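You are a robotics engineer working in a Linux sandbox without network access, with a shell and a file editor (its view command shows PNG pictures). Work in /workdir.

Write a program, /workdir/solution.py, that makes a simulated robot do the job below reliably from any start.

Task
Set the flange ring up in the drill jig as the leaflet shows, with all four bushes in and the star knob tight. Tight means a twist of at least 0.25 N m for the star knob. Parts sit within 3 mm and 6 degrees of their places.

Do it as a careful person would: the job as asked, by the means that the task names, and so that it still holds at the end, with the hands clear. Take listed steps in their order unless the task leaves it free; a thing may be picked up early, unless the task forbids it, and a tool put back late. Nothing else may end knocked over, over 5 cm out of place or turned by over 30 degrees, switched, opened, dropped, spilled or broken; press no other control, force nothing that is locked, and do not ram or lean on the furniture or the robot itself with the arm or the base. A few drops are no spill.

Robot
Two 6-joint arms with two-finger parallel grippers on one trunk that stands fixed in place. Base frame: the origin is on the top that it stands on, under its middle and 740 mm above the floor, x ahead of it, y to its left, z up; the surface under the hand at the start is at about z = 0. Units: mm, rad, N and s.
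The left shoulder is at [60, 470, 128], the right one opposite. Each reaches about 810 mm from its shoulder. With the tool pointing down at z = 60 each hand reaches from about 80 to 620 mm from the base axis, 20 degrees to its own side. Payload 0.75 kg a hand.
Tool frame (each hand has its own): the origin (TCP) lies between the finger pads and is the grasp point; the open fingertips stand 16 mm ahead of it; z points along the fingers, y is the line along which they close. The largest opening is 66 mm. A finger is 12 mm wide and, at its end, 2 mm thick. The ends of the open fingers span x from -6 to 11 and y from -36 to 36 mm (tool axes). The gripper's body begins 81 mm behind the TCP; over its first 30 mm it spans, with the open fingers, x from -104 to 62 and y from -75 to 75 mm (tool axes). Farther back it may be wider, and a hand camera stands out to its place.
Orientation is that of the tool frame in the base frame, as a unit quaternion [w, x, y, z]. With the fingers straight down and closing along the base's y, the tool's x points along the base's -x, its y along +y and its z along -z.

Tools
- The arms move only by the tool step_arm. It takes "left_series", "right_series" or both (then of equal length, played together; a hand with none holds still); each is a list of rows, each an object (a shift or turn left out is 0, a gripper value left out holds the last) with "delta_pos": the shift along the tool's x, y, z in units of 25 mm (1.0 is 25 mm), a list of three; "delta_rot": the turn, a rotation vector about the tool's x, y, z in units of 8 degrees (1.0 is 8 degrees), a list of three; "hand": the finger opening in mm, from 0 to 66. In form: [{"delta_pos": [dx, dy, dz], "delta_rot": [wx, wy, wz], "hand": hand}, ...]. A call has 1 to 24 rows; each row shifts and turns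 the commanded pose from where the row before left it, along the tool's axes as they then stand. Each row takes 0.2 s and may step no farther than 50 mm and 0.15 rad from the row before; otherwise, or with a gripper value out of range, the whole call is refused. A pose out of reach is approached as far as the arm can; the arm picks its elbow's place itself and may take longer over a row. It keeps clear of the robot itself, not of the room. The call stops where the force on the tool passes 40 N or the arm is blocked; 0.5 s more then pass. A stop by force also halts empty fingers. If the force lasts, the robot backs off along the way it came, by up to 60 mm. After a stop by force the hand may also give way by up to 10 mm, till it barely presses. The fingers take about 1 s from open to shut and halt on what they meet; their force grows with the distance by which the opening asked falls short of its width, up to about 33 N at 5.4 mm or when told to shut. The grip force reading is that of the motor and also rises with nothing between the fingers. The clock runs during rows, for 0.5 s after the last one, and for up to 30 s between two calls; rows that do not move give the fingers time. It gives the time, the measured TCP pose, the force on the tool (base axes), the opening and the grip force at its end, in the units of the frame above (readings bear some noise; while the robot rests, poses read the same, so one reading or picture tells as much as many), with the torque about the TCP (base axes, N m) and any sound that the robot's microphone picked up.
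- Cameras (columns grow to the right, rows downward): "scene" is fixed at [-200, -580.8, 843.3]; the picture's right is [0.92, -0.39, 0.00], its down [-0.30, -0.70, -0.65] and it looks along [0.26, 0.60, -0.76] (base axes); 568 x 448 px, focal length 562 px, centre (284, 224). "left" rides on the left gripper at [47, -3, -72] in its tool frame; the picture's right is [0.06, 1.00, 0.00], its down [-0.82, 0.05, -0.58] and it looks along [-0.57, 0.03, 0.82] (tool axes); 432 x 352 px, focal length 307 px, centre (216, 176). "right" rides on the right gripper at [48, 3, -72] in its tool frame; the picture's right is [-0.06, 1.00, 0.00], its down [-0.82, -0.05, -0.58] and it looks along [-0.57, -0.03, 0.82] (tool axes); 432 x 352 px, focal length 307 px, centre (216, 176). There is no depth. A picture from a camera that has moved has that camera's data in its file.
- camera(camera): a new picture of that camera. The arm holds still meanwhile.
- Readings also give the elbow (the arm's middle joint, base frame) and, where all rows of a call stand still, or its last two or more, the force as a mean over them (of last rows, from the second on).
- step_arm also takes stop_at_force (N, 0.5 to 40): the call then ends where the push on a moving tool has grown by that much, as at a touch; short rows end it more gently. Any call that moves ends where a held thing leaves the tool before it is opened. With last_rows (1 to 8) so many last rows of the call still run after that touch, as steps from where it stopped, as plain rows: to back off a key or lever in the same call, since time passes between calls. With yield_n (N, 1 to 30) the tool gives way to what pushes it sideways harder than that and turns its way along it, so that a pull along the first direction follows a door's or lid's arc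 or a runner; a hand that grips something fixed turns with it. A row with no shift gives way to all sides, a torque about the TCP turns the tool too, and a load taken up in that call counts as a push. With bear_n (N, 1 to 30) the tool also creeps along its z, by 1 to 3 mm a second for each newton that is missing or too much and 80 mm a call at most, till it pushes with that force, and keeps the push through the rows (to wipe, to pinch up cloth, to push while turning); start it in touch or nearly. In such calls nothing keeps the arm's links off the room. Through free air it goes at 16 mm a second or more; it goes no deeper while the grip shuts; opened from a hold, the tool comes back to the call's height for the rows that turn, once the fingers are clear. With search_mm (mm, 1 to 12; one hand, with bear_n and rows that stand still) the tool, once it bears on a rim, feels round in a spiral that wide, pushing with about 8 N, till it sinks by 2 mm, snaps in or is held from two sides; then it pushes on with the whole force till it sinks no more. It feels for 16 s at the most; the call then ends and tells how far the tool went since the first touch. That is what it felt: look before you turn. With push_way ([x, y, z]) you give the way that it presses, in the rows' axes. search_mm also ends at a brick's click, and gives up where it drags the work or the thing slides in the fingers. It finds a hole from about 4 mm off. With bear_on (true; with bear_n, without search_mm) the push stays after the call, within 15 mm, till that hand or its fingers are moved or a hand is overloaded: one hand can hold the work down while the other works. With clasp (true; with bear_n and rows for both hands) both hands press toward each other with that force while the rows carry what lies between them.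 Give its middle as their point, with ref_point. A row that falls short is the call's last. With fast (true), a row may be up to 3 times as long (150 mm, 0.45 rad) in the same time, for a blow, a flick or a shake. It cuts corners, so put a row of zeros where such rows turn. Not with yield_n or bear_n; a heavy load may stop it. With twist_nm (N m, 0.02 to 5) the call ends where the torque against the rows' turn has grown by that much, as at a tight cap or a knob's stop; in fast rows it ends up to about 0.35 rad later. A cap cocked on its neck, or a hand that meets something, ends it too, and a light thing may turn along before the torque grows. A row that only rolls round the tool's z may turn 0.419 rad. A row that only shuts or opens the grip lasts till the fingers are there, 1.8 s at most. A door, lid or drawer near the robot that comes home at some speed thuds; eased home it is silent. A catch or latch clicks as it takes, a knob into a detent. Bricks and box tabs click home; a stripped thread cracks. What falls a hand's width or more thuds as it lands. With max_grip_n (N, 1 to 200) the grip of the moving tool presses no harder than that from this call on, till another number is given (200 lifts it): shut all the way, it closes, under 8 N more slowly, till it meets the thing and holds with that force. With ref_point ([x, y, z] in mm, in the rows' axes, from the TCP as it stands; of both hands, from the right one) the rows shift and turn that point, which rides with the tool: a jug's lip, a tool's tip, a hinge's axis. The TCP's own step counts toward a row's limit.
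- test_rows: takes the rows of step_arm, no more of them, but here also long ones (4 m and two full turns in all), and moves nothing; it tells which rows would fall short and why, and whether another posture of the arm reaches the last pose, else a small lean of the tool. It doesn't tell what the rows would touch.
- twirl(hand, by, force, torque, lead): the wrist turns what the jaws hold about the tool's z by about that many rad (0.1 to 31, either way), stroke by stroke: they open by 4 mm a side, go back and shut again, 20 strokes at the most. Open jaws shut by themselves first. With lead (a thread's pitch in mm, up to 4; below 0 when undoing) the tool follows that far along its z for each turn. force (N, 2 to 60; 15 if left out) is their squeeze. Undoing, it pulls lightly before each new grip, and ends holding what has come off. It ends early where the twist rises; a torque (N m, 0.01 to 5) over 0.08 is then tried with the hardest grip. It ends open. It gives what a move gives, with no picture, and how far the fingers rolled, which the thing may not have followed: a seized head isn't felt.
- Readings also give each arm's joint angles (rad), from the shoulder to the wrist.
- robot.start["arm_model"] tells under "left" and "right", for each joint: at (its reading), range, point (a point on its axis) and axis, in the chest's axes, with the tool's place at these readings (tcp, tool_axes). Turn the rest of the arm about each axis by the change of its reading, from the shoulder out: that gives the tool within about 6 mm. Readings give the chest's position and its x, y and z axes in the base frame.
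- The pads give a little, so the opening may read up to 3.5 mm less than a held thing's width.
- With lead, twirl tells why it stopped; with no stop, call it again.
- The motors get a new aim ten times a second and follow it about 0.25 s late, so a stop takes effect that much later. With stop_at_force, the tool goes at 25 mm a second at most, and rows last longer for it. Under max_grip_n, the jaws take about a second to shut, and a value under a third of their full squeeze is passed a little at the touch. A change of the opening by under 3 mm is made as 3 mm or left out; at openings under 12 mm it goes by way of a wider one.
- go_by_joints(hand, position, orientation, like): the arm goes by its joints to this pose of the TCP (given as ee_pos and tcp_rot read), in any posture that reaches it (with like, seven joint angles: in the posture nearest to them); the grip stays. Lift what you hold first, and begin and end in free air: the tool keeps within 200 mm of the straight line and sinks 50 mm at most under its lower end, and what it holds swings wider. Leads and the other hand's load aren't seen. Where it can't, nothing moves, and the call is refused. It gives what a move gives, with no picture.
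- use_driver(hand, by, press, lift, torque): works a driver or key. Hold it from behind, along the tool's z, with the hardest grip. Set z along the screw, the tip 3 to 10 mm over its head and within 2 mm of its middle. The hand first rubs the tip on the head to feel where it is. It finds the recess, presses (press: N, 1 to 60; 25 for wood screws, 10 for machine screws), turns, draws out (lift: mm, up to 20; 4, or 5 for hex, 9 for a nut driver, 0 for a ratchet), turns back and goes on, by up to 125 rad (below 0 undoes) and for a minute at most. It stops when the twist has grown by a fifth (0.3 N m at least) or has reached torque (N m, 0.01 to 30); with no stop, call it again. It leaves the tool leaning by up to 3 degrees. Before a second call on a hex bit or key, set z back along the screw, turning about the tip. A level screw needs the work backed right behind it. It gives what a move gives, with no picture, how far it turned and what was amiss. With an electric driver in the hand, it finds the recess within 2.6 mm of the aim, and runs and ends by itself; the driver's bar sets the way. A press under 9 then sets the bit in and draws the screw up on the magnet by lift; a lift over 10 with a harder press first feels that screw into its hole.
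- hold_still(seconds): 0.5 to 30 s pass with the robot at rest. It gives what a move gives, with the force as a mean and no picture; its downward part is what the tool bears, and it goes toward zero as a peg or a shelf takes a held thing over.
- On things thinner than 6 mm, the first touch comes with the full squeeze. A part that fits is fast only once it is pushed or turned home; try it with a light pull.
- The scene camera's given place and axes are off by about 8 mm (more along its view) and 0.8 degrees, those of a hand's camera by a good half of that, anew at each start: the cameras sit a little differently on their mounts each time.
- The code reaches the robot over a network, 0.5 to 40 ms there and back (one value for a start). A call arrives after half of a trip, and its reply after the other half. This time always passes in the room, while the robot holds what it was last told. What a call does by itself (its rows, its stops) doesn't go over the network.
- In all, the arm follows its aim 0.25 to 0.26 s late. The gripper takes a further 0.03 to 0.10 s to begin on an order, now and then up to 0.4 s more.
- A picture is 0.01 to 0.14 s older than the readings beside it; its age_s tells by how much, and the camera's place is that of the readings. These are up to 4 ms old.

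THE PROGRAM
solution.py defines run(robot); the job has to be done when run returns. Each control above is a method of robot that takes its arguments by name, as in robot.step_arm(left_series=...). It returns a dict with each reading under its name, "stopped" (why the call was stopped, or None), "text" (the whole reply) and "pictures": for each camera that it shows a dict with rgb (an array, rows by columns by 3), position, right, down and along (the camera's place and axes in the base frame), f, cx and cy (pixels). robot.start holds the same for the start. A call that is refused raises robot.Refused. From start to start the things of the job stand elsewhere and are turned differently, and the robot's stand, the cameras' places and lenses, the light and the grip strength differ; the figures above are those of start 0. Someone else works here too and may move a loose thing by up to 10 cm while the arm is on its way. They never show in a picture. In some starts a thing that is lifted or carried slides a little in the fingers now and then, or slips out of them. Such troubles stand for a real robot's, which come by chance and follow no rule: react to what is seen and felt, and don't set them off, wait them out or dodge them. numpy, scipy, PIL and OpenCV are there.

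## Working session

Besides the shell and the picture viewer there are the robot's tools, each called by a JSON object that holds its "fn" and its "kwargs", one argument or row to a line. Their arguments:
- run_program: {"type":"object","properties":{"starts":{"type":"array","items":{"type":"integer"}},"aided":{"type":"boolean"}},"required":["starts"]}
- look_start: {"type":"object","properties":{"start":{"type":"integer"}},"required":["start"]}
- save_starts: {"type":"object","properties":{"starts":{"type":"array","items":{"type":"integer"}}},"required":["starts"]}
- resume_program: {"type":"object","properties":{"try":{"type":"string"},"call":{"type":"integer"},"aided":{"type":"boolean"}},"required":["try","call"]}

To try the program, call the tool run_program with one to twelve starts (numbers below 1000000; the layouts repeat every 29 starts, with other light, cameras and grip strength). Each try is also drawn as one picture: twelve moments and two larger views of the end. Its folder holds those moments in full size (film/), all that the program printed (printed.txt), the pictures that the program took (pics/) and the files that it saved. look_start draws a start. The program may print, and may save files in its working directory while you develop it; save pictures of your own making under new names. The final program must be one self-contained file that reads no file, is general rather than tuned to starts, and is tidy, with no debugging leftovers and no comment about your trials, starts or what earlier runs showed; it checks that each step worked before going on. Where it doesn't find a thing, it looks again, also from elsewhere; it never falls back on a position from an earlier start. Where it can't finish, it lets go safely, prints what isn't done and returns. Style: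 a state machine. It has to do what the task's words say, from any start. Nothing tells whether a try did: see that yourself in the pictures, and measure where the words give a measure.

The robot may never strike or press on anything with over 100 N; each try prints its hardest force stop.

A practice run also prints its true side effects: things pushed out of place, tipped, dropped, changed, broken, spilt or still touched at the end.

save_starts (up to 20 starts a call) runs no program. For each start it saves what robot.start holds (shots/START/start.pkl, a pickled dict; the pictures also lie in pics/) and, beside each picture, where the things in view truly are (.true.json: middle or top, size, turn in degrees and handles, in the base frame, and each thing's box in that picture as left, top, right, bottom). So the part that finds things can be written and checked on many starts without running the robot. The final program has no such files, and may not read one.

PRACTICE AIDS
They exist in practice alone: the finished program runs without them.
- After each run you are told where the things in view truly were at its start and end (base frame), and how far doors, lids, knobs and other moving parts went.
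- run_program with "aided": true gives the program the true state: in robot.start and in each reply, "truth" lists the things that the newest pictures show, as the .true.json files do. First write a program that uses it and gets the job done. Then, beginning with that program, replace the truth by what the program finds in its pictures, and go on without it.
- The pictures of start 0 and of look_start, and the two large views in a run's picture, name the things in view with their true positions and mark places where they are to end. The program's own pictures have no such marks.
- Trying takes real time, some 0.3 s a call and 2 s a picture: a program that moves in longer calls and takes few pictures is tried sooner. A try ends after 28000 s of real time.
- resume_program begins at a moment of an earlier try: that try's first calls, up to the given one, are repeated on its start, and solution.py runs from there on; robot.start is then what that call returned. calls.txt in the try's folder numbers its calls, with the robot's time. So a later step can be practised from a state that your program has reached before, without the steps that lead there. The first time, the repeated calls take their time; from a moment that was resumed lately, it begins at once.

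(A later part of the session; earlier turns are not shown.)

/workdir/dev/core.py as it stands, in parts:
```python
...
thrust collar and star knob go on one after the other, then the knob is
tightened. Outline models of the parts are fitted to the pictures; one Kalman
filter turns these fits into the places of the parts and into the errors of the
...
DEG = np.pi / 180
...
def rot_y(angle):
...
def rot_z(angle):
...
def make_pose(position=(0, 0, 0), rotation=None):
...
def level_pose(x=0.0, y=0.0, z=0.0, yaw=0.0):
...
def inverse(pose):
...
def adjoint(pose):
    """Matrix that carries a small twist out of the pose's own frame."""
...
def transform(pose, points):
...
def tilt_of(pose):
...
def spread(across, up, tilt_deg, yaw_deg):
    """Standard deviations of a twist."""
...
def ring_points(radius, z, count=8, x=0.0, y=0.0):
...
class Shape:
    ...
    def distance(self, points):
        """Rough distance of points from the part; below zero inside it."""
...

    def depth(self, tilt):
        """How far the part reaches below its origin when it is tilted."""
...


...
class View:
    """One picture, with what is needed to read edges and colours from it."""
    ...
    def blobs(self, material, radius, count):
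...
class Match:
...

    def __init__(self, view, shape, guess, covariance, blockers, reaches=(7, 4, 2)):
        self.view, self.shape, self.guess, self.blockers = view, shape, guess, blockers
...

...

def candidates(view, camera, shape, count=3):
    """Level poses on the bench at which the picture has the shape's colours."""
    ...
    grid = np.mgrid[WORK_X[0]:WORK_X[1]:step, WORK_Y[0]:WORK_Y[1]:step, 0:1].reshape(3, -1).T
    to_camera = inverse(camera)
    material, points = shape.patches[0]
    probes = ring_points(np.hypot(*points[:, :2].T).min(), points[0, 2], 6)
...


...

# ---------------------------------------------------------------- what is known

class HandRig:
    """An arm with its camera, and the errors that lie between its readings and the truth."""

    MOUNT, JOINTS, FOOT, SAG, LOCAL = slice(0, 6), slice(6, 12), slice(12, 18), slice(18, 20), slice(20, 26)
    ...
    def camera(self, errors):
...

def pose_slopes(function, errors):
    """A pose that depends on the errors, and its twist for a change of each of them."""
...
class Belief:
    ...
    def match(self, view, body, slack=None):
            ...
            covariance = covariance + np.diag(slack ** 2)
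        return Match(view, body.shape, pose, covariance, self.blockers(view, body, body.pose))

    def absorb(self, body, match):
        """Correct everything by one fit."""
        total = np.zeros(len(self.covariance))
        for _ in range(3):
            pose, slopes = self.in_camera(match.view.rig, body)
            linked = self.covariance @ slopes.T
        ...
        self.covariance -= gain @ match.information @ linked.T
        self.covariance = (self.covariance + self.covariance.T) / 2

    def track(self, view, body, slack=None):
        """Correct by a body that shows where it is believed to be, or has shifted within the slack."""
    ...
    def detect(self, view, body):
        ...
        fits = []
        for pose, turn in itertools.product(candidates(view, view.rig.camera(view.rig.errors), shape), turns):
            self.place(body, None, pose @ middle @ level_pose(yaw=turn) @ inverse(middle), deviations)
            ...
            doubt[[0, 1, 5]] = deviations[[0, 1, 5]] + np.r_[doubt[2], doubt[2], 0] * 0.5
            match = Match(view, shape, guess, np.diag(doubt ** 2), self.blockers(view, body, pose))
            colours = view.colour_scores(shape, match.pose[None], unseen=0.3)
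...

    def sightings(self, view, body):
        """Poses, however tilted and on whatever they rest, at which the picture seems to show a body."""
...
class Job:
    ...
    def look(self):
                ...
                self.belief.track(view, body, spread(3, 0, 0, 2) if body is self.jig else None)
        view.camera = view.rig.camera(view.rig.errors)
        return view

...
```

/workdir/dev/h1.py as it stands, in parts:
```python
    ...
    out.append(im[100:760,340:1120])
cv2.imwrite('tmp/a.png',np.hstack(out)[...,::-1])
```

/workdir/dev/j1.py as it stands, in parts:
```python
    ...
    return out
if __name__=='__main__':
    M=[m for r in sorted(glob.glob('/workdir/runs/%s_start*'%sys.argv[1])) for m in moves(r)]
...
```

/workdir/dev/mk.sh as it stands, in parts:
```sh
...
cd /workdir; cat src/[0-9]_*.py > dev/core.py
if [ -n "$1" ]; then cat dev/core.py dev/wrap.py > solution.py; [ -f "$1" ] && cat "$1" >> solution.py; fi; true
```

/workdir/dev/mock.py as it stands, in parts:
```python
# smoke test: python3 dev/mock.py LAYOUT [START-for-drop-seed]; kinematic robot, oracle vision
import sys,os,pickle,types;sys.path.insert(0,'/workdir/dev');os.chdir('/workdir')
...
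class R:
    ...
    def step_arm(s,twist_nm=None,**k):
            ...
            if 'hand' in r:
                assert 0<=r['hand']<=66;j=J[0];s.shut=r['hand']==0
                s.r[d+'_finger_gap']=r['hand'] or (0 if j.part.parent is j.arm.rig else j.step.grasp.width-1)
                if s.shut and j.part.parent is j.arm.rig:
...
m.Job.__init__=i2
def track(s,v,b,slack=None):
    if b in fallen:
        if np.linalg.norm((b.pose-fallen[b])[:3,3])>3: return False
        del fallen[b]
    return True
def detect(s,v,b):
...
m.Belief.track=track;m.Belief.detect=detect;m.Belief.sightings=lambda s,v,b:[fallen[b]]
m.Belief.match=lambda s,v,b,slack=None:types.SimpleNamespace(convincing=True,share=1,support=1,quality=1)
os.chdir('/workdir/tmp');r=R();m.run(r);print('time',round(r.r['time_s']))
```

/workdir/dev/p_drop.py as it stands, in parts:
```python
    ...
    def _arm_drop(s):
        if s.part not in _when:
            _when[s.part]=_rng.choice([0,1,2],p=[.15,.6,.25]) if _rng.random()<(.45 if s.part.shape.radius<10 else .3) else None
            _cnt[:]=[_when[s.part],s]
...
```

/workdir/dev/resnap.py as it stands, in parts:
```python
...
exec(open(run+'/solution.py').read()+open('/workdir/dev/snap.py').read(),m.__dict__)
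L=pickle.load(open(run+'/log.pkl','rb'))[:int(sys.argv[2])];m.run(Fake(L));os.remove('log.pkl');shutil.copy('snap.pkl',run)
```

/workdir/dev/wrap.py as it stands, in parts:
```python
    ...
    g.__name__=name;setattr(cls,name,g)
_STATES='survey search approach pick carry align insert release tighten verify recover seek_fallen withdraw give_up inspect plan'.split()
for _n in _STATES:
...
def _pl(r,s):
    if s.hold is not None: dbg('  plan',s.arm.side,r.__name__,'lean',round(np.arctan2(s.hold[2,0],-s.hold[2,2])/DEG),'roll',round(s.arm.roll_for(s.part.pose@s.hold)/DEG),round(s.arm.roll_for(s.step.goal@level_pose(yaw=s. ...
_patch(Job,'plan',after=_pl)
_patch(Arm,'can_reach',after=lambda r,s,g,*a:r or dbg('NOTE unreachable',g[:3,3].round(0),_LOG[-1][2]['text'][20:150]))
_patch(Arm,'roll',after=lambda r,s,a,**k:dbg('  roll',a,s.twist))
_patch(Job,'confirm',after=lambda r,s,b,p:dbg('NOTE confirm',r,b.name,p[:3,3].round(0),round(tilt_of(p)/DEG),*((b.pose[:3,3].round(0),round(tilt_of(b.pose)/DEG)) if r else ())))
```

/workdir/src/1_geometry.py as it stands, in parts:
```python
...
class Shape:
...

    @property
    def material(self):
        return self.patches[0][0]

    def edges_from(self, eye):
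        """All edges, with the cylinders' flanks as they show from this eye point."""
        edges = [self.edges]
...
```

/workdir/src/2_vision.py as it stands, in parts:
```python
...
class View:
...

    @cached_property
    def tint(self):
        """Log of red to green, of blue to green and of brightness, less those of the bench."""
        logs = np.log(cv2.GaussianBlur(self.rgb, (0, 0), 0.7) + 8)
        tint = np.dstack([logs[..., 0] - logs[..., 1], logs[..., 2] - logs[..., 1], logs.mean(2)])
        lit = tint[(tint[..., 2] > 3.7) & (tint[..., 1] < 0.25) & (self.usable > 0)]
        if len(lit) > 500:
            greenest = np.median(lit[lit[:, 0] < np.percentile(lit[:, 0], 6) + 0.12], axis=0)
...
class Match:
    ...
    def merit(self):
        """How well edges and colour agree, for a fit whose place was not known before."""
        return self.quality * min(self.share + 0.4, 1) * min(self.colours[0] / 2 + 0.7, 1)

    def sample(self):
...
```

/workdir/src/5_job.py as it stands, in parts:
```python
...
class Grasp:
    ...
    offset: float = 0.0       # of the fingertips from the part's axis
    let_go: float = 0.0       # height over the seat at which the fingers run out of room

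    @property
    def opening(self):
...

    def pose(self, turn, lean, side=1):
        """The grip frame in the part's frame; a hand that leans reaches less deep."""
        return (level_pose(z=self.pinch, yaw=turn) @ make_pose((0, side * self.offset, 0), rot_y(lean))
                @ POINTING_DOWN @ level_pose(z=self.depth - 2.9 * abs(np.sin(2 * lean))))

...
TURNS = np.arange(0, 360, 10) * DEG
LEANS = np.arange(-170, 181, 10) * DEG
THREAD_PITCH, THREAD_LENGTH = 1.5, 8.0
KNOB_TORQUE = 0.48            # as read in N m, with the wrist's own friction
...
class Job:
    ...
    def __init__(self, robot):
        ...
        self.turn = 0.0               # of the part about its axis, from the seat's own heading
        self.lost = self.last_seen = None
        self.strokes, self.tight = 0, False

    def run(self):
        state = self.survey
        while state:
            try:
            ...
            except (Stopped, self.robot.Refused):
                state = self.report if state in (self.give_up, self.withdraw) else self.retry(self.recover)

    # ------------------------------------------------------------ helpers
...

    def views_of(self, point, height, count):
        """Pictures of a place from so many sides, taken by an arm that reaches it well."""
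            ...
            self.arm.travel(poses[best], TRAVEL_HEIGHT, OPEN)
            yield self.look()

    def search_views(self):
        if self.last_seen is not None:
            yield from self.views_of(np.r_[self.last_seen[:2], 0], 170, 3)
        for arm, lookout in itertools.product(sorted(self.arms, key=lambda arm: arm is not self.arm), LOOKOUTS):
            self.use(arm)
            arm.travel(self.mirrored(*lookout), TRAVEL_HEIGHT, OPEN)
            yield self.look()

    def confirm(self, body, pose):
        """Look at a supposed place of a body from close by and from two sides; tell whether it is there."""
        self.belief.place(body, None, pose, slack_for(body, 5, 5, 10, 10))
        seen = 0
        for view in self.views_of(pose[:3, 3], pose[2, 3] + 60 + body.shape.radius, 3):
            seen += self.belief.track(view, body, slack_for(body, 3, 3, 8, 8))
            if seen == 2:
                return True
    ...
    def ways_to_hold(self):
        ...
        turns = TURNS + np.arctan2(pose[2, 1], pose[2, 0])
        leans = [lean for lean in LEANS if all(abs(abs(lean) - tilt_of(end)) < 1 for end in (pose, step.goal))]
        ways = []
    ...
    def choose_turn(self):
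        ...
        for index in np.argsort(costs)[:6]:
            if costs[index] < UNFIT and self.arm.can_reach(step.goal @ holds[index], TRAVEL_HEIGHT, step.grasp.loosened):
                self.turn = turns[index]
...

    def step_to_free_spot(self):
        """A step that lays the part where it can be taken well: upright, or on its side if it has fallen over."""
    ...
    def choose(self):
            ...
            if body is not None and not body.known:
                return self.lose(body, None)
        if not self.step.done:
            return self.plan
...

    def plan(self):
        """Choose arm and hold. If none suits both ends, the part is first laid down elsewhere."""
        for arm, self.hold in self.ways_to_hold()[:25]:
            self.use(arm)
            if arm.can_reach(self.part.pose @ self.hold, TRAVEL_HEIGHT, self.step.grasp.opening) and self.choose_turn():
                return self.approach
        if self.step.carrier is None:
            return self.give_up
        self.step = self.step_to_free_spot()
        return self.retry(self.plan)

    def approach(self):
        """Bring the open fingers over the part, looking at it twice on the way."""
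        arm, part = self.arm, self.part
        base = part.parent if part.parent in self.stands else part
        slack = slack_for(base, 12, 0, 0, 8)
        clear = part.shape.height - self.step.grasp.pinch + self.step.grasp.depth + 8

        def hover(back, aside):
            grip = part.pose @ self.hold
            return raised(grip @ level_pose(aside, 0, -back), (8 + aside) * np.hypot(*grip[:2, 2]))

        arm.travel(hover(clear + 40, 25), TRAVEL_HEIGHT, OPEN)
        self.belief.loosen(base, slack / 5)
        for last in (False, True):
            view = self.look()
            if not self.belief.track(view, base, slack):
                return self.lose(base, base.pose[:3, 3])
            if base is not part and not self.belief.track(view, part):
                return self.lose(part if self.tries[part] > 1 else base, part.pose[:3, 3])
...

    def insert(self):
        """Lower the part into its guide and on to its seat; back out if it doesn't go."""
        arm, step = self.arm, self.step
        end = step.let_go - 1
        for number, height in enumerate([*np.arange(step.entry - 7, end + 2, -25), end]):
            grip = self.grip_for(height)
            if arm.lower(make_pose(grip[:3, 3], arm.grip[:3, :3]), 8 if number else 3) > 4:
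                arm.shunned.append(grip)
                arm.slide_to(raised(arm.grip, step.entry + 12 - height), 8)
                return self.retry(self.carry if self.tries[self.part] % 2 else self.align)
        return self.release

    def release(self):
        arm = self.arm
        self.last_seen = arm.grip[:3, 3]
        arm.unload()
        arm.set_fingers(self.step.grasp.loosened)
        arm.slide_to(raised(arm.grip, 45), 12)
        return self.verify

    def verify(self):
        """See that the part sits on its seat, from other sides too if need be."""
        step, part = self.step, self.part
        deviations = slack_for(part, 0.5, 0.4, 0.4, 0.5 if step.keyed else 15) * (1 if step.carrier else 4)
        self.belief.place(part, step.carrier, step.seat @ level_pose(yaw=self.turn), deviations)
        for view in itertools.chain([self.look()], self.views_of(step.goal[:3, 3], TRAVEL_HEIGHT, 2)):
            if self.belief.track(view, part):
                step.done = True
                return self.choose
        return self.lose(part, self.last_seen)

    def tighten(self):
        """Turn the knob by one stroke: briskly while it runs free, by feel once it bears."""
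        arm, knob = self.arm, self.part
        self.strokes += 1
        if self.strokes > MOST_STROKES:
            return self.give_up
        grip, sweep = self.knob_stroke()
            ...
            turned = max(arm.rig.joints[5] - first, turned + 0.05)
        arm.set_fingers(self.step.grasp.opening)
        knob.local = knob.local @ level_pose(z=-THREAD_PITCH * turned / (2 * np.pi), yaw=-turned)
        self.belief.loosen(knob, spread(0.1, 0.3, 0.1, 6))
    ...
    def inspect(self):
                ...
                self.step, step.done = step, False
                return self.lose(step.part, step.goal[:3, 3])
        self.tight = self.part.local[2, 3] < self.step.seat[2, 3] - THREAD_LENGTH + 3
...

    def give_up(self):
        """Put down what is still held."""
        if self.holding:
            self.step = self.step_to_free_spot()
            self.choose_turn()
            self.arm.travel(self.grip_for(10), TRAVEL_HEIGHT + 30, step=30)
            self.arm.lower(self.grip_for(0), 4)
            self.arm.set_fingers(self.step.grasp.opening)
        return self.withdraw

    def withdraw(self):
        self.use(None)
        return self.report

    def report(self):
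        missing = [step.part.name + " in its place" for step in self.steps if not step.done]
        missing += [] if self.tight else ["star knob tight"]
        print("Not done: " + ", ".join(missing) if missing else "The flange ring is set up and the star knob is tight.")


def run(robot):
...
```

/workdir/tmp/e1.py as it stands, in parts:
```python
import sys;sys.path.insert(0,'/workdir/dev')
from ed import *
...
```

```bash
cd /workdir; cat > tmp/e2.py <<'E'
import sys;sys.path.insert(0,'/workdir/dev')
from ed import *
func(3,'blockers','''
    def blockers(self, camera, body, pose):
        """The shapes that may hide a body at this pose, with their poses in the camera's frame."""
        return [(other.shape, inverse(camera) @ other.pose) for other in self.others(body)
                if np.linalg.norm((other.pose - pose)[:2, 3]) < 200]
''')
sub(3,'''        return Match(view, body.shape, pose, covariance, self.blockers(view, body, body.pose))
''','''        return Match(view, body.shape, pose, covariance, self.blockers(view.camera, body, body.pose))
''','''        self.covariance = (self.covariance + self.covariance.T) / 2
''','''        self.covariance = (self.covariance + self.covariance.T) / 2
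        match.view.camera = rig.camera(rig.errors)
''','''        total = np.zeros(len(self.covariance))
''','''        rig, total = match.view.rig, np.zeros(len(self.covariance))
''','self.in_camera(match.view.rig, body)','self.in_camera(rig, body)',
'candidates(view, view.rig.camera(view.rig.errors), shape)','candidates(view, shape)','self.blockers(view, body, pose))','self.blockers(view.camera, body, pose))')
sub(2,'def candidates(view, camera, shape, count=3):','def candidates(view, shape, count=3):','    to_camera = inverse(camera)\n','    to_camera = inverse(view.camera)\n')
sub(5,'''        view.camera = view.rig.camera(view.rig.errors)
''','')
sub(1,'''    def depth(self, tilt):''','''    def attitudes(self, tilt):
        """Rotations with this tilt that look different from each other."""
        alike = self.period < 2 and np.sin(tilt) < 0.1
        return [rot_z(heading) @ rot_y(tilt) for heading in np.arange(0, self.period + 0.1 if alike else 6, 30 * DEG)]

    def depth(self, tilt):''')
func(3,'sightings','''
    def is_vacant(self, body, pose):
        """Whether a body could be there without lying inside another."""
        return self.room_at(transform(pose, body.shape.patches[0][1] * (1, 1, 0.5)), body).mean() > 0

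    def sightings(self, view, body):
        """Poses, however tilted and on whatever they rest, at which the picture seems to show a body."""
        shape, eye, to_camera = body.shape, view.camera[:3, 3], inverse(view.camera)
        covariance = np.diag(spread(2 + shape.radius / 4, 2 + shape.radius / 4, 9, 12 * bool(shape.period)) ** 2)
        alike = [other for other in self.others(body) if other.shape.material == shape.material]
        fits = []
        for ray in view.blobs(shape.material, view.focal * shape.radius / eye[2], int(90 / shape.radius) + 1):
            points = eye + ray * (np.arange(110, 0, -2)[:, None] - eye[2]) / ray[2]
            middle = points[np.argmax(np.minimum(self.room_at(points, body), points[:, 2]) < shape.height / 2)]
            if shape.radius < 10 and any(other.shape.distance(transform(inverse(other.pose), points)).min() < 1
                                         for other in alike):
                continue
            blockers = self.blockers(view.camera, body, make_pose(middle))
            guesses = [to_camera @ make_pose(middle, attitude) @ level_pose(z=-shape.height / 3)
                       for tilt in shape.tilts for attitude in shape.attitudes(tilt)]
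            rough = best_first(Match(view, shape, guess, covariance, [], reaches=(2,)) for guess in guesses)
            fits += best_first(Match(view, shape, match.pose, covariance / 4, blockers) for match in rough[:5])[:1]
        return [view.camera @ match.pose for match in best_first(fits) if match.merit > 0.4]

    def resting_poses(self, body, middle):
        """For each way in which a body may rest with its middle about there, its poses."""
        shape = body.shape
        columns = [np.linspace(point, point * (1, 1, 0), 200) for point in middle + ring_points(6, 3, 6)]
        floors = {round(max(column[self.room_at(column, body) < 0.5, 2], default=0) / 2) * 2 for column in columns}
        for floor, tilt in itertools.product(floors, shape.tilts):
            yield [make_pose((*middle[:2] - attitude[:2, 2] * shape.height / 2, floor + shape.depth(tilt)), attitude)
                   for attitude in shape.attitudes(tilt)]
        holes = [other.pose @ hole for other in self.others(body) for hole in other.shape.holes]
        yield from ([hole] for hole in holes if np.linalg.norm(hole[:2, 3] - middle[:2]) < 12)

    def fit_to_views(self, views, body, guesses, deviations):
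        """How well a pose near one of the guesses suits all pictures, and that pose. Deviations in bench axes."""
        def fit(view, pose, covariance, **options):
            return Match(view, body.shape, inverse(view.camera) @ pose, covariance + CAMERA_DOUBT,
                         self.blockers(view.camera, body, pose), **options)

        def prior(pose):
            turned = adjoint(make_pose(rotation=pose[:3, :3].T)) * deviations
            return turned @ turned.T

        fits = []
        for pose in sorted(guesses, key=lambda pose: -fit(views[0], pose, prior(pose), reaches=(2,)).merit)[:3]:
            covariance = prior(pose)
            for view in views:
                match = fit(view, pose, covariance)
                pose = view.camera @ match.pose
                covariance = np.linalg.inv(np.linalg.inv(covariance + CAMERA_DOUBT) + match.information)
            matches = [fit(view, pose, 0, reaches=(4, 2)) for view in views]
            shares = np.array([match.share for match in matches])
            fits.append((shares @ [match.merit for match in matches] / max(shares.sum(), 1), pose))
        return max(fits, key=lambda fit: fit[0])

    def settle(self, views, body, sighting):
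        """Work out from close pictures how a sighted body lies; tell whether it is there at all."""
        middle = transform(sighting, (0, 0, body.shape.height / 2))
        fits = [self.fit_to_views(views, body, poses, spread(4, 0.5, 3, 12)) for poses in self.resting_poses(body, middle)]
        merit, pose = self.fit_to_views(views, body, [sighting], spread(5, 5, 10, 10))
        merit, pose = max(fits + [(0.85 * merit, pose)], key=lambda fit: fit[0])
        if merit > 0.38 and self.is_vacant(body, pose):
            self.place(body, None, pose, spread(1.5, 1.5, 3, 3 * bool(body.shape.period)))
        return body.known
''')
sub(3,'''def pose_slopes(function, errors):''','''def best_first(matches):
    return sorted(matches, key=lambda match: -match.merit)


def pose_slopes(function, errors):''','''# ---------------------------------------------------------------- what is known
''','''# ---------------------------------------------------------------- what is known

CAMERA_DOUBT = np.diag(spread(0.8, 0.8, 0.5, 0.5) ** 2)      # between pictures from different sides

''')
E
python3 tmp/e2.py; dev/mk.sh; cat > dev/s1.py <<'E'
# offline test of settle on recorded confirm views: s1.py run...
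import sys,pickle,glob,time,types;sys.path.insert(0,'/workdir/dev')
from core import *
np.set_printoptions(precision=0,suppress=True,linewidth=200)
def groups(run,kind):
    L=pickle.load(open(run+'/log.pkl','rb'));S=[s for s in pickle.load(open(run+'/snap.pkl','rb')) if s['kind']==kind]
    job=Job(types.SimpleNamespace(start=L[0][2]))
    for g,ss in itertools.groupby(sorted(S,key=lambda s:s['group'][0]),key=lambda s:s['group'][0]):
        ss=list(ss);views=[];T=[]
        for b in job.belief.bodies:
            b.parent=None;b.local=ss[0]['bodies'].get(b.name)
            if b.name==ss[0]['name']: body=b;b.local=None
        for s in ss:
            r=L[s['i']][2];(side,p),=r['pictures'].items();rig=job.arms[side=='right'].rig;rig.bench_tint=s['tint']
            v=View(p,rig,66);v.camera=s['camera'];v.usable=np.unpackbits(s['usable']).reshape(v.usable.shape);v.i=s['i'];v.tint;views.append(v)
            v.truth=[t for t in r['truth'] if t['name']==body.name.rstrip('1234 ') and not any(o.name[:9]==body.name[:9] and np.linalg.norm(o.pose[:3,3]-t['centre'])<13 for o in job.belief.others(body))];T+=v.truth
        yield job,body,views,ss[0]['group'][1:],T
def show(p,shape): 
    return f"{transform(p,(0,0,(shape.height-shape.depth(0))/2))} t{tilt_of(p)/DEG:.0f} h{np.arctan2(p[1,2],p[0,2])/DEG:.0f}".replace('. ',' ').replace('.]',']').replace('  ',' ')
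if __name__=='__main__':
  F=[];f=Belief.fit_to_views
  def g(*a): r=f(*a);F.append(r);return r
  Belief.fit_to_views=g
  for run in sys.argv[1:]:
    for job,body,views,(pose,),T in groups(run,'confirm'):
        F.clear();t0=time.time();ok=job.belief.settle(views,body,pose)
        t=min(T,key=lambda t:np.linalg.norm(t['centre']-pose[:3,3]),default=None)
        near=t and np.linalg.norm(t['centre'][:2]-pose[:2,3])<25
        B=sorted(F[:-1],key=lambda f:-f[0]);alt=next((b for b in B if b[1][:3,2]@B[0][1][:3,2]<.8),B[-1])
        print(run.split('start')[1],views[0].i,body.name[-8:],len(views),ok,'T',near and f"{np.array(t['centre'],int)} t{t['tilt']}",f'| {B[0][0]:.2f}',show(B[0][1],body.shape),f'| alt {alt[0]:.2f} t{tilt_of(alt[1])/DEG:.0f} | loose {F[-1][0]:.2f} t{tilt_of(F[-1][1])/DEG:.0f} {time.time()-t0:.0f}s')
E
export OMP_NUM_THREADS=1; python3 dev/s1.py runs/017_start{0,1015,1051,1057}
```

```text
0 345 l bush 3 2 False T False | 0.64 [ 79 -167  18] t2 h58 | alt 0.35 t48 | loose 0.00 t2 2s
0 413 l bush 4 2 True T [119 -41   9] t90 | 0.66 [118 -40 10] t88 h-0 | alt 0.31 t44 | loose 0.66 t84 2s
1015 68 button 1 2 True T [195  85  27] t0 | 0.71 [195 85 27] t5 h-89 | alt 0.41 t62 | loose 0.72 t6 1s
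1015 122 button 2 2 True T [ 41 287  17] t0 | 0.73 [ 39 285 17] t4 h-98 | alt 0.64 t178 | loose 0.73 t4 1s
1015 186 button 3 2 True T [138 297  11] t180 | 0.70 [136 296 12] t179 h73 | alt 0.44 t125 | loose 0.72 t2 1s
1015 275 nge ring 2 True T [262 363   8] t0 | 0.66 [259 364  8] t1 h-32 | alt 0.29 t25 | loose 0.66 t1 0s
1051 96 button 2 2 True T False | 0.45 [ 180 -131  8] t71 h90 | alt 0.30 t123 | loose 0.43 t62 2s
1051 282 l bush 2 3 True T [327 -66   9] t90 | 0.49 [330 -67 10] t90 h98 | alt 0.32 t119 | loose 0.24 t75 2s
1051 298 l bush 2 2 True T [327 -66   9] t90 | 0.48 [331 -66  9] t91 h99 | alt 0.31 t39 | loose 0.42 t67 2s
1057 67 button 1 2 True T [ 233 -184   24] t90 | 0.46 [ 230 -185  25] t95 h-56 | alt 0.34 t77 | loose 0.41 t96 1s
1057 101 button 2 2 True T [130 -56  27] t180 | 0.65 [129 -57 27] t179 h162 | alt 0.39 t126 | loose 0.64 t1 1s
1057 219 nge ring 2 True T [137 -10  43] t23 | 0.27 [139 -22 68] t23 h165 | alt 0.27 t10 | loose 0.62 t24 1s
```

```bash
cd /workdir; cat > dev/s2.py <<'E'
# crops of confirm views with the settled outline: s2.py run idx ... 
from s1 import *
import os
def crop(v,shape,pose,half=55,size=150):
    P=inverse(v.camera)@pose;c=v.project(transform(P,(0,0,2)));half=half*max(1,shape.radius/12);k=size/half/2
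    im=cv2.warpAffine(np.clip(v.rgb*1.3,0,255).astype(np.uint8),np.array([[k,0,size/2-k*c[0]],[0,k,size/2-k*c[1]]]),(size,size),flags=cv2.INTER_CUBIC)
    eye=inverse(P)[:3,3];e=shape.edges_from(eye);e=e[~shape.hides(e[:,:3],eye,-.4)]
    for p in (v.project(transform(P,e[:,:3]))-c)*k+size/2: cv2.circle(im,tuple(int(round(x)) for x in p),0,(255,255,0),-1)
    cv2.putText(im,str(v.i),(2,10),0,.35,(255,0,255));return im
T=[];G={}
for a in sys.argv[1:]:
    if '_' in a: run='runs/'+a;continue
    for job,body,views,(pose,),_ in groups(run,'confirm'):
        if views[0].i==int(a):
            p=body.pose if job.belief.settle(views,body,pose) else pose
            T+=[crop(v,body.shape,p) for v in views];break
n=int(os.environ.get('N',9))
while len(T)%n: T.append(T[0]*0)
cv2.imwrite('tmp/a.png',np.vstack([np.hstack(T[i:i+n]) for i in range(0,len(T),n)])[...,::-1])
E
export OMP_NUM_THREADS=1; PYTHONPATH=dev python3 dev/s2.py 017_start1051 96 282 017_start1057 67 017_start1015 186
```

```text
Traceback (most recent call last):
  File "/workdir/dev/s2.py", line 2, in <module>
    from s1 import *
  File "/workdir/dev/s1.py", line 3, in <module>
    from core import *
  File "/workdir/dev/core.py", line 17, in <module>
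    import cv2
ModuleNotFoundError: No module named 'cv2'
```

View /workdir/tmp/a.png

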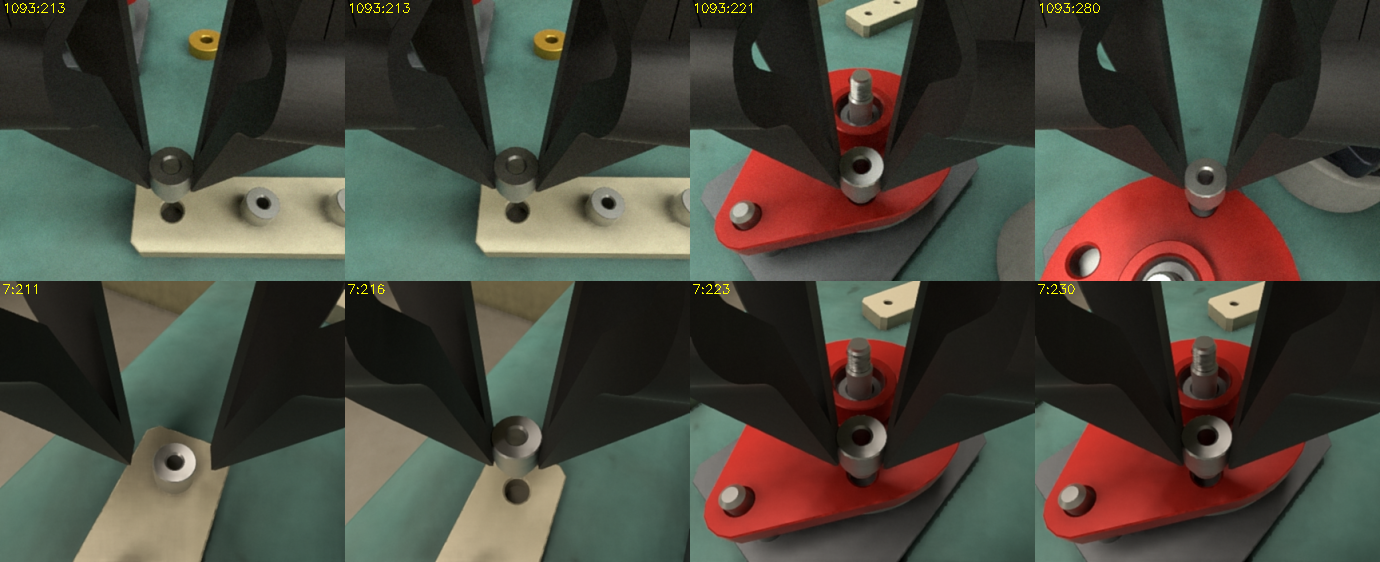

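```bash
cd /workdir; export OMP_NUM_THREADS=1; rm tmp/a.png; python3 dev/s2.py 017_start1051 96 282 017_start1057 67 017_start1015 186
```

```text
(no output)
```

View /workdir/tmp/a.png

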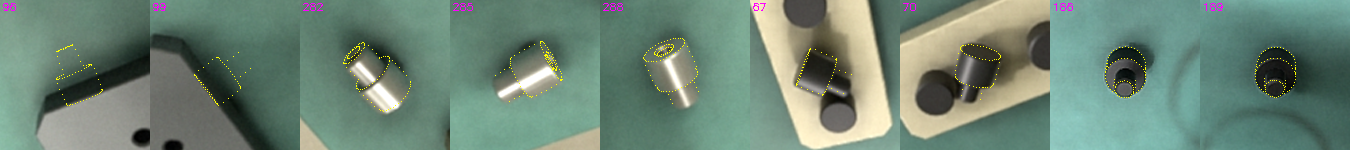

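```bash
cd /workdir; cat > tmp/e3.py <<'E'
import sys;sys.path.insert(0,'/workdir/dev')
from ed import *
sub(1,'''    def edges_from(self, eye):''','''    @cached_property
    def core(self):
        """Points well inside the part."""
        return np.vstack([ring_points((radius + bore) / 2, z, 6, x) for x, radius, bore, low, high in self.solids
                          for z in (0.75 * low + 0.25 * high, 0.25 * low + 0.75 * high)])

    def edges_from(self, eye):''')
sub(2,'''        return self.quality * min(self.share + 0.4, 1) * min(self.colours[0] / 2 + 0.7, 1)
''','''        index = self.view.index(self.view.project(transform(self.pose, self.shape.core)))
        own, bench = (self.view.likeness(material, index).mean() for material in (self.shape.material, "bench"))
        return self.quality * np.minimum([self.share + 0.4, 0.7 + own, 1.3 - bench], 1).prod()
''','''    @property
    def merit''','''    @cached_property
    def merit''')
sub(3,'body.shape.patches[0][1] * (1, 1, 0.5)','body.shape.core')
sub(5,'''    let_go: float = 0.0       # height over the seat at which the fingers run out of room
''','''    let_go: float = 0.0       # height over the seat at which the fingers run out of room
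    endwise: bool = False     # whether the fingers close along the part's axis
''','''    def pose(self, turn, lean, side=1):''','''    @property
    def leans(self):
        """Angles between the hand and the part's axis."""
        return [lean * DEG for lean in range(-170, 181, 10) if not self.endwise or 70 <= abs(lean) <= 110]

    def pose(self, turn, lean, side=1):''','''        return (level_pose(z=self.pinch, yaw=turn) @ make_pose((0, side * self.offset, 0), rot_y(lean))
''','''        leaning = rot_x(lean) if self.endwise else rot_y(lean)
        return (level_pose(z=self.pinch, yaw=turn) @ make_pose((0, side * self.offset, 0), leaning)
''','LEANS = np.arange(-170, 181, 10) * DEG\n','','for lean in LEANS if','for lean in grasp.leans if',
'''        self.lost = self.last_seen = None
''','''        self.lost, self.last_seen = None, {}
''','''                state = self.report if state in (self.give_up, self.withdraw) else self.retry(self.recover)
''','''                state = endings.get(state) or self.retry(self.recover)
''','''        state = self.survey
''','''        endings = {self.give_up: self.put_down, self.put_down: self.withdraw, self.withdraw: self.report}
        state = self.survey
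''','''        if self.last_seen is not None:
            yield from self.views_of(np.r_[self.last_seen[:2], 0], 170, 3)
''','''        if self.lost in self.last_seen:
            yield from self.views_of(self.last_seen[self.lost] * (1, 1, 0), 170, 4)
''','''                return self.lose(body, None)
''','''                return self.lose(body)
''','''self.arm.can_reach(step.goal @ holds[index], TRAVEL_HEIGHT, step.grasp.loosened)''','''self.arm.can_reach([step.goal @ holds[index]], step.grasp.loosened)''',
'''        self.last_seen = arm.grip[:3, 3]
        arm.unload()''','''        self.last_seen[self.part] = arm.grip[:3, 3]
        arm.unload()''','''        self.last_seen = arm.grip[:3, 3]
        self.part.parent''','''        self.last_seen[self.part] = arm.grip[:3, 3]
        self.part.parent''','''                return self.lose(step.part, step.goal[:3, 3])''','''                return self.lose(step.part)''')
func(5,'lose','''
    def lose(self, body):
        """Forget where a body is and go to seek it."""
        if body.known:
            self.last_seen[body] = body.pose[:3, 3]
        self.lost = body
        body.parent = body.local = None
        return self.retry(self.search)
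''')
func(5,'views_of','''
    def arm_near(self, point):
        return self.arms[int(point[1] < 0)]

    def views_of(self, point, height, count):
        """Pictures of a place from so many sides, taken by an arm that reaches it well."""
        x, y, z = point
        if abs(y) > 80:
            self.use(self.arm_near(point))
        spots = [(level, yaw) for level in (height, height + 35) for yaw in TURNS]
        poses = [hand_pose(x, y, level, yaw) @ level_pose(0.45 * (level - z)) for level, yaw in spots]
        levels, yaws = np.transpose(spots)
        costs = [self.arm.awkwardness(pose, OPEN, self.obstacles()) for pose in poses] + (levels - height) / 8
        while count and costs.min() < UNFIT:
            best = costs.argmin()
            costs[best] = UNFIT
            if self.arm.can_reach([poses[best]], OPEN):
                costs[abs(wrap(yaws - yaws[best])) < 65 * DEG] = UNFIT
                count -= 1
                self.arm.travel(poses[best], TRAVEL_HEIGHT, OPEN)
                yield self.look()
''')
func(5,'confirm','''
    def confirm(self, body, pose):
        """Look at a supposed place of a body from close by and from several sides; tell whether it is there."""
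        body.local = None
        views = list(self.views_of(pose[:3, 3], pose[2, 3] + 60 + body.shape.radius, 3))
        return bool(views) and self.belief.settle(views, body, pose)
''')
func(5,'step_to_free_spot','''
    def steps_to_free_spot(self, grasp):
        """Steps that lay the part where it can be taken well: upright, or on its side if it has fallen over."""
        part, obstacles = self.part, self.obstacles(but=self.part)
        tilt, lean = (np.pi / 2, 40 * DEG) if tilt_of(part.pose) > 1 else (0, 0)
        next_hold = next(step.grasp for step in self.steps if step.part is part).pose(0, lean)
        arm = self.arm if self.holding else self.arm_near(part.pose[:3, 3])
        places = np.mgrid[90:271:36, 100:321:44, 5:6].reshape(3, -1).T * (1, np.sign(arm.rig.shoulder[1]), 1)
        rooms = np.minimum(self.belief.room_at(places, part), [room_clearance(place[None]) for place in places])
        spots = [[level_pose(x, y, part.shape.depth(tilt), yaw) @ make_pose(rotation=rot_y(-tilt))
                  for x, y, _ in places[rooms >= min(1.5 * part.shape.radius + 25, rooms.max())]] for yaw in TURNS[::3]]

        def cost(spot):
            return arm.awkwardness(spot @ next_hold, OPEN, obstacles)

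        return [Step(part, grasp, None, spot) for spot in sorted((min(row, key=cost) for row in spots), key=cost)[:6]]

    def ways_on(self):
        """The open step; after it detours, for a part that can't be taken straight to its seat."""
        step, shape = self.step, self.part.shape
        yield step
        yield from self.steps_to_free_spot(step.grasp)
        length = shape.height + shape.depth(0)
        yield from self.steps_to_free_spot(Grasp(length, shape.height - length / 2, 6.5, step.grasp.weight, endwise=True))

    def way_in(self):
        """The hand's poses on its way to the part: aside for a free view, just clear of the part, and round it."""
        grasp, grip = self.step.grasp, self.part.pose @ self.hold
        clear = self.part.shape.height - grasp.pinch + grasp.depth + 8
        return [raised(grip @ level_pose(aside, 0, -back), (8 + aside) * np.hypot(*grip[:2, 2]))
                for back, aside in ((clear + 40, 20), (clear, 0))] + [grip]
''')
func(5,'plan','''
    def plan(self):
        """Choose arm and hold. If none suits both ends, the part is first laid down elsewhere."""
        for self.step in self.ways_on():
            opening = self.step.grasp.opening
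            for arm, self.hold in self.ways_to_hold()[:30]:
                if arm.awkwardness(self.way_in()[0], OPEN, self.obstacles()) < UNFIT:
                    self.use(arm)
                    if arm.can_reach(self.way_in(), opening) and self.choose_turn():
                        return self.approach if self.step.carrier else self.retry(self.approach)
        return self.lose(self.part)
''')
func(5,'approach','''
    def approach(self):
        """Bring the open fingers over the part, looking at it twice on the way."""
        arm, part = self.arm, self.part
        base = part.parent if part.parent in self.stands else part
        slack = slack_for(base, 12, 0, 0, 8) if tilt_of(base.pose) < 0.1 else slack_for(base, 2, 2, 2, 2)
        arm.travel(self.way_in()[0], TRAVEL_HEIGHT, OPEN)
        self.belief.loosen(base, slack / 5)
        for last in (False, True):
            view = self.look()
            if not self.belief.track(view, base, slack):
                return self.lose(base)
            if base is not part and not self.belief.track(view, part):
                return self.lose(part if self.tries[part] else base)
            if not last:
                arm.slide_to(self.way_in()[1], opening=self.step.grasp.opening)
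        return self.pick
''')
func(5,'insert','''
    def insert(self):
        """Lower the part into its guide and on to its seat; back out if it doesn't go."""
        arm, step = self.arm, self.step
        end = step.let_go - 1
        for number, height in enumerate([*np.arange(step.entry - 7, end + 2, -max(step.entry / 3, 8)), end]):
            grip = make_pose(self.grip_for(height)[:3, 3], arm.grip[:3, :3])
            if arm.lower(grip, 8 if number else 3) > 3 and step.carrier and arm.coax(grip) > 5:
                arm.shunned.append(grip)
                arm.slide_to(raised(arm.grip, step.entry + 12 - height), 8)
                return self.retry(self.carry if self.tries[self.part] % 2 else self.align)
        return self.release
''')
func(5,'verify','''
    def verify(self):
        """See that the part sits on its seat, from other sides too if one picture leaves a doubt."""
        step, part = self.step, self.part
        deviations = slack_for(part, 0.5, 0.4, 0.4, 0.5 if step.keyed else 15) * (1 if step.carrier else 4)
        self.belief.place(part, step.carrier, step.seat @ level_pose(yaw=self.turn), deviations)
        supports, shares = [], []
        for view in itertools.chain([self.look()], self.views_of(step.goal[:3, 3], TRAVEL_HEIGHT, 2)):
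            match = self.belief.match(view, part)
            supports, shares = [*supports, match.support], [*shares, match.share]
            if match.convincing and np.average(supports, weights=shares) > (0.6 if len(shares) > 1 else 0.78):
                self.belief.absorb(part, match)
                step.done = True
                return self.choose
        part.local = None
        return self.lose(part)
''')
sub(5,'''        arm, knob = self.arm, self.part
        self.strokes += 1
''','''        self.use(self.arm_near(self.jig.pose[:3, 3]))
        arm, knob = self.arm, self.part
        self.strokes += 1
''','''        self.look()
        arm.trim(self.knob_stroke()[0], 1.0)
        arm.set_fingers(0)
''','''        self.look()
        arm.trim(self.knob_stroke()[0], 1.0)
        arm.set_fingers(self.step.grasp.width - 9)
        if abs(arm.gap - self.step.grasp.width) > 4:
            arm.set_fingers(OPEN)
            self.step.done = False
            return self.lose(knob)
        arm.play([arm.pressing_aim((0, 0, -3))])
''','''        arm.set_fingers(self.step.grasp.opening)
        knob.local''','''        arm.unload()
        arm.set_fingers(self.step.grasp.opening)
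        knob.local''')
func(5,'give_up','''
    def give_up(self):
        """Bring what is still held over a free spot."""
        if not self.holding:
            return self.withdraw
        self.step = self.steps_to_free_spot(self.step.grasp)[0]
        self.choose_turn()
        self.arm.travel(self.grip_for(10), TRAVEL_HEIGHT + 20, step=30)
        return self.put_down

    def put_down(self):
        """Lower the held part till it rests on something, and let go."""
        arm = self.arm
        for _ in range(25):
            if arm.lower(raised(arm.grip, -6), 4) > 3:
                break
        arm.unload()
        arm.set_fingers(self.step.grasp.opening)
        return self.withdraw
''')
E
python3 tmp/e3.py; dev/mk.sh; export OMP_NUM_THREADS=1; python3 dev/s1.py runs/017_start{0,1015,1051,1057} | cut -c1-120
```

```text
0 345 l bush 3 2 False T False | 0.64 [ 79 -167  18] t2 h58 | alt 0.35 t48 | loose 0.00 t2 3s
0 413 l bush 4 2 True T [119 -41   9] t90 | 0.66 [118 -40 10] t88 h-0 | alt 0.35 t69 | loose 0.66 t84 2s
1015 68 button 1 2 True T [195  85  27] t0 | 0.71 [195 85 27] t5 h-89 | alt 0.41 t62 | loose 0.72 t6 1s
1015 122 button 2 2 True T [ 41 287  17] t0 | 0.73 [ 39 285 17] t4 h-98 | alt 0.64 t178 | loose 0.73 t4 1s
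1015 186 button 3 2 True T [138 297  11] t180 | 0.72 [136 296 12] t179 h73 | alt 0.41 t125 | loose 0.72 t2 1s
1015 275 nge ring 2 True T [262 363   8] t0 | 0.66 [259 364  8] t1 h-32 | alt 0.29 t25 | loose 0.66 t1 0s
1051 96 button 2 2 False T False | 0.25 [ 180 -112  23] t123 h-91 | alt 0.21 t74 | loose 0.11 t62 3s
1051 282 l bush 2 3 True T [327 -66   9] t90 | 0.49 [330 -67 10] t90 h98 | alt 0.35 t120 | loose 0.25 t75 2s
1051 298 l bush 2 2 True T [327 -66   9] t90 | 0.48 [331 -66  9] t91 h99 | alt 0.30 t122 | loose 0.21 t67 2s
1057 67 button 1 2 True T [ 233 -184   24] t90 | 0.46 [ 230 -185  25] t95 h-56 | alt 0.34 t77 | loose 0.41 t96 1s
1057 101 button 2 2 True T [130 -56  27] t180 | 0.65 [129 -57 27] t179 h162 | alt 0.39 t126 | loose 0.64 t1 1s
1057 219 nge ring 2 True T [137 -10  43] t23 | 0.27 [139 -22 68] t23 h165 | alt 0.27 t10 | loose 0.62 t24 1s
```

```bash
cd /workdir; python3 - <<'E'
import sys;sys.path.insert(0,'/workdir/dev')
from ed import *
sub('dev/mock.py',"s.shut=r['hand']==0","s.shut=r['hand']<j.step.grasp.width-5","=r['hand'] or (0 if","=r['hand']*(not s.shut) or (0 if",
"m.Belief.match=lambda","""def settle(s,v,b,p): s.place(b,None,fallen[b],spread(1,1,1,1));return True
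m.Belief.settle=settle;m.Belief.absorb=lambda *a:0
def match(s,v,b,slack=None):
    ok=track(s,v,b);return types.SimpleNamespace(convincing=ok,share=1,support=ok*1.,quality=1)
m.Belief.match=match
_=lambda""","        del fallen[b]\n","","def track(s,v,b,slack=None):\n","def track(s,v,b,slack=None):\n    if isinstance(b.parent,m.HandRig) and J[0].holding: fallen.pop(b,None)\n")
sub('dev/p_drop.py',"(.45 if s.part.shape.radius<10 else .3)","(.45 if s.part.shape.radius<10 else .3)*(1+(_n>=2000))")
sub('dev/wrap.py',"""'' if s.step.carrier else 'NOTE detour')""","""'' if s.step.carrier else 'NOTE detour','endwise'*s.step.grasp.endwise)""",
"g[:3,3].round(0),_LOG[-1][2]['text'][20:150]","g[-1][:3,3].round(0),_LOG[-1][2]['text'][20:130]",
"_patch(Arm,'roll'","_patch(Arm,'coax',before=lambda s,g:dbg('NOTE coax',round(s.grip[2,3]-g[2,3],1)),after=lambda r,s,g:dbg('NOTE coaxed',r))\n_patch(Arm,'roll'","give_up inspect","give_up put_down inspect","'NOTE unreachable'","'  unreachable'")
sub('dev/mk.sh','dev/wrap.py >','dev/wrap.py dev/snap.py >')
sub(3,'merit > 0.38','merit > 0.35')
E
dev/mk.sh dev/p_drop.py; export OMP_NUM_THREADS=1; for a in "13" "0 2001" "7 2003"; do ( time python3 dev/mock.py $a ) 2>&1 | grep -vE "^$|user|sys"; grep -E "DROP|confirm|plan |skipp|Error" tmp/dbg.txt | grep -v "==" | grep -v "lean 0 .*tilt 0" | grep -v DROP | sed -E 's/  +/ /g; s/NOTE //; s/confirm True//' | cut -c1-75 | paste - - | head -14; done
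```

```text
and 3 < self.arm.gap < self.step.grasp.width + 3
                               ^^^^^^^^^^^^
AttributeError: 'NoneType' object has no attribute 'rig'
calls 1 pics 0 real 0
time 0
real	0m0.813s
AttributeError: 'NoneType' object has no attribute 'rig'	
and 3 < self.arm.gap < self.step.grasp.width + 3
                               ^^^^^^^^^^^^
AttributeError: 'NoneType' object has no attribute 'rig'
calls 1 pics 0 real 0
time 0
real	0m0.621s
AttributeError: 'NoneType' object has no attribute 'rig'	
and 3 < self.arm.gap < self.step.grasp.width + 3
                               ^^^^^^^^^^^^
AttributeError: 'NoneType' object has no attribute 'rig'
calls 1 pics 0 real 0
time 0
real	0m0.599s
AttributeError: 'NoneType' object has no attribute 'rig'	
```

```bash
cd /workdir; sed -i 's/if isinstance(b.parent,m.HandRig) and J\[0\].holding/if b in fallen and isinstance(b.parent,m.HandRig) and J[0].holding/' dev/mock.py; cat > dev/mk3.sh <<'E'
#!/bin/bash
cd /workdir; export OMP_NUM_THREADS=1; for a in "$@"; do python3 dev/mock.py $a 2>&1 | tr '\n' ' '; echo;  grep -E "confirm|plan |skipp|Error" tmp/dbg.txt | grep -v "==" | grep -v "lean 0 .*tilt 0" | grep -v confirm | sed -E 's/  +/ /g; s/NOTE //; s/plan //; s/approach //' | cut -c1-75 | paste - - | head -14; done
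E
chmod +x dev/mk3.sh; dev/mk3.sh 13 "0 2001" "7 2003"
```

```text
The flange ring is set up and the star knob is tight. calls 462 pics 108 real 23 time 696 
[89] right lean 20 roll 0 -58 tilt 0 	[317] left lean 10 roll 2 0 tilt 0 
The flange ring is set up and the star knob is tight. calls 938 pics 220 real 41 time 1488 
[40] left lean 10 roll 0 42 tilt 0 	[180] right lean 40 roll 110 -142 tilt 70 
[409] right lean 120 roll 46 -148 tilt 125 detour 	[434] right lean -50 roll 32 74 tilt 90 
[460] right lean 10 roll 2 152 tilt 0 	[506] left lean -140 roll 151 -46 tilt 180 detour 
[532] left lean -50 roll -46 -68 tilt 90 	[605] left lean 40 roll -46 -100 tilt 90 
[674] right lean -100 roll -61 32 tilt 90 detour 	[698] right lean 50 roll -148 -152 tilt 90 
~~~~^~~~~~~ ValueError: matmul: Input operand 0 does not have enough dimensions (has 0, gufunc core with signature (n?,k),(k,m?)->(n?,m?) requires 1)  calls 616 pics 154 real 34 time 947 
[80] right lean 120 roll 122 -68 tilt 125 detour 	[104] right lean 40 roll -68 156 tilt 90 
[157] right lean 20 roll 0 -57 tilt 0 	[292] right lean 30 roll 50 -3 tilt 0 
[432] left lean 50 roll -83 154 tilt 70 	[504] right lean 120 roll 87 -113 tilt 125 detour 
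[529] right lean -50 roll 67 -41 tilt 90 	[559] left lean 10 roll -1 -142 tilt 0 
ValueError: matmul: Input operand 0 does not have enough dimensions (has 0,	
```

```bash
cd /workdir; grep -A22 Traceback tmp/dbg.txt | grep -E "File|Error" | cut -c1-100 | tail -6; grep -B3 Traceback tmp/dbg.txt | cut -c1-150
```

```text
  File "/workdir/solution.py", line 1823, in run
  File "/workdir/solution.py", line 1798, in run
  File "/workdir/solution.py", line 1378, in run
  File "/workdir/solution.py", line 1833, in g
  File "/workdir/solution.py", line 1850, in _pl
ValueError: matmul: Input operand 0 does not have enough dimensions (has 0, gufunc core with signatu
[615] NOTE confirm True drill bush 4 [ 64. -18.  13.] 180 [ 64. -18.  13.] 180
[615] == plan | drill bush 4 left t 946.50 tries 2
[615] RETRY drill bush 4 search
[615] Traceback (most recent call last):
```

```bash
cd /workdir; sed -i 's/    if s.hold is not None: dbg/    if s.hold is not None and s.part.known: dbg/' dev/wrap.py; cat > dev/t5.py <<'E'
# planner coverage for fallen pegs: t5.py layout count [wall]
import sys;sys.path.insert(0,'dev')
from t4 import *
n=int(sys.argv[1]);rng=np.random.default_rng(n);C=Counter();t0=time.time()
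for k in range(int(sys.argv[2])):
    j=setup(n);i=rng.choice([0,1,2,6,7,8,9])
    for s in j.steps[:i]: s.part.parent,s.part.local,s.done=s.carrier,s.seat,True
    j.step=j.steps[i];p=j.part;j.arm=j.arms[0];t=rng.choice([90,90,70,180])*DEG
    while True:
        xy=rng.uniform((-20,-350),(350,350));P=level_pose(*xy,p.shape.depth(t),rng.uniform(0,6.3))@make_pose(rotation=rot_y(t))
        pts=transform(P,np.vstack([ring_points(r,z,12) for _,r,_,*e in p.shape.solids for z in e]))
        room=min(j.belief.room_at(pts,p).min(),room_clearance(pts))
        if 0<room<(2 if len(sys.argv)>3 else 999): break
    p.parent,p.local=None,P;res='none'
    for j.step in j.ways_on():
        for arm,j.hold in j.ways_to_hold()[:30]:
            if arm.awkwardness(j.way_in()[0],OPEN,j.obstacles())<UNFIT: res='direct' if j.step.carrier else 'endwise' if j.step.grasp.endwise else 'detour';break
        if res!='none': break
    C[res]+=1
    if res=='none':
        o=min(j.belief.others(p),key=lambda o:o.shape.distance(transform(inverse(o.pose),pts)).min())
        print(p.name,xy.round(),round(t/DEG),'h',round(np.arctan2(P[1,2],P[0,2])/DEG),'room',round(room),o.name,round(o.shape.distance(transform(inverse(o.pose),pts)).min()))
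print(C,time.time()-t0,j.jig.pose[:2,3])
E
export OMP_NUM_THREADS=1; (python3 dev/t5.py 7 50 > tmp/r1.txt & python3 dev/t5.py 0 40 w > tmp/r2.txt; wait); cat tmp/r1.txt tmp/r2.txt
```

```text
rest button 1 [ 153. -138.] 180 h 101 room 6 jig base 6
drill bush 3 [  3. -62.] 90 h -84 room 6 jig base 70
Counter({'direct': 26, 'detour': 21, 'none': 2, 'endwise': 1}) 32.062488317489624 [145. -60.]
rest button 2 [228.  22.] 90 h -56 room 2 jig base 2
rest button 2 [303. 322.] 90 h 12 room 1 flange ring 1
drill bush 2 [ 18. 347.] 90 h -124 room 0 button stand 5
drill bush 3 [  79. -135.] 180 h 170 room 2 bush stand 2
drill bush 4 [81. 24.] 90 h 119 room 1 jig base 1
rest button 1 [159. -38.] 70 h -149 room 0 jig base 0
drill bush 4 [  62. -135.] 180 h -39 room 1 bush stand 1
rest button 3 [229. 315.] 90 h -68 room 1 flange ring 1
drill bush 2 [ 88. -37.] 90 h -27 room 1 jig base 1
drill bush 3 [105. 134.] 90 h 155 room 0 jig base 0
drill bush 2 [  54. -343.] 90 h -3 room 1 bush stand 2
rest button 2 [125. -44.] 90 h 118 room 1 jig base 1
drill bush 1 [  95. -343.] 180 h 27 room 2 bush stand 2
drill bush 4 [199. -45.] 90 h 29 room 1 jig base 1
drill bush 1 [78. 91.] 90 h 63 room 2 jig base 2
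rest button 1 [ 23. 347.] 180 h 112 room 1 button stand 1
drill bush 3 [77.  1.] 90 h -25 room 0 jig base 0
drill bush 2 [140. -47.] 70 h 124 room 1 jig base 1
drill bush 3 [ 114. -242.] 90 h -152 room 0 star knob 0
Counter({'none': 19, 'detour': 11, 'direct': 8, 'endwise': 2}) 96.3176474571228 [155.  60.]
```

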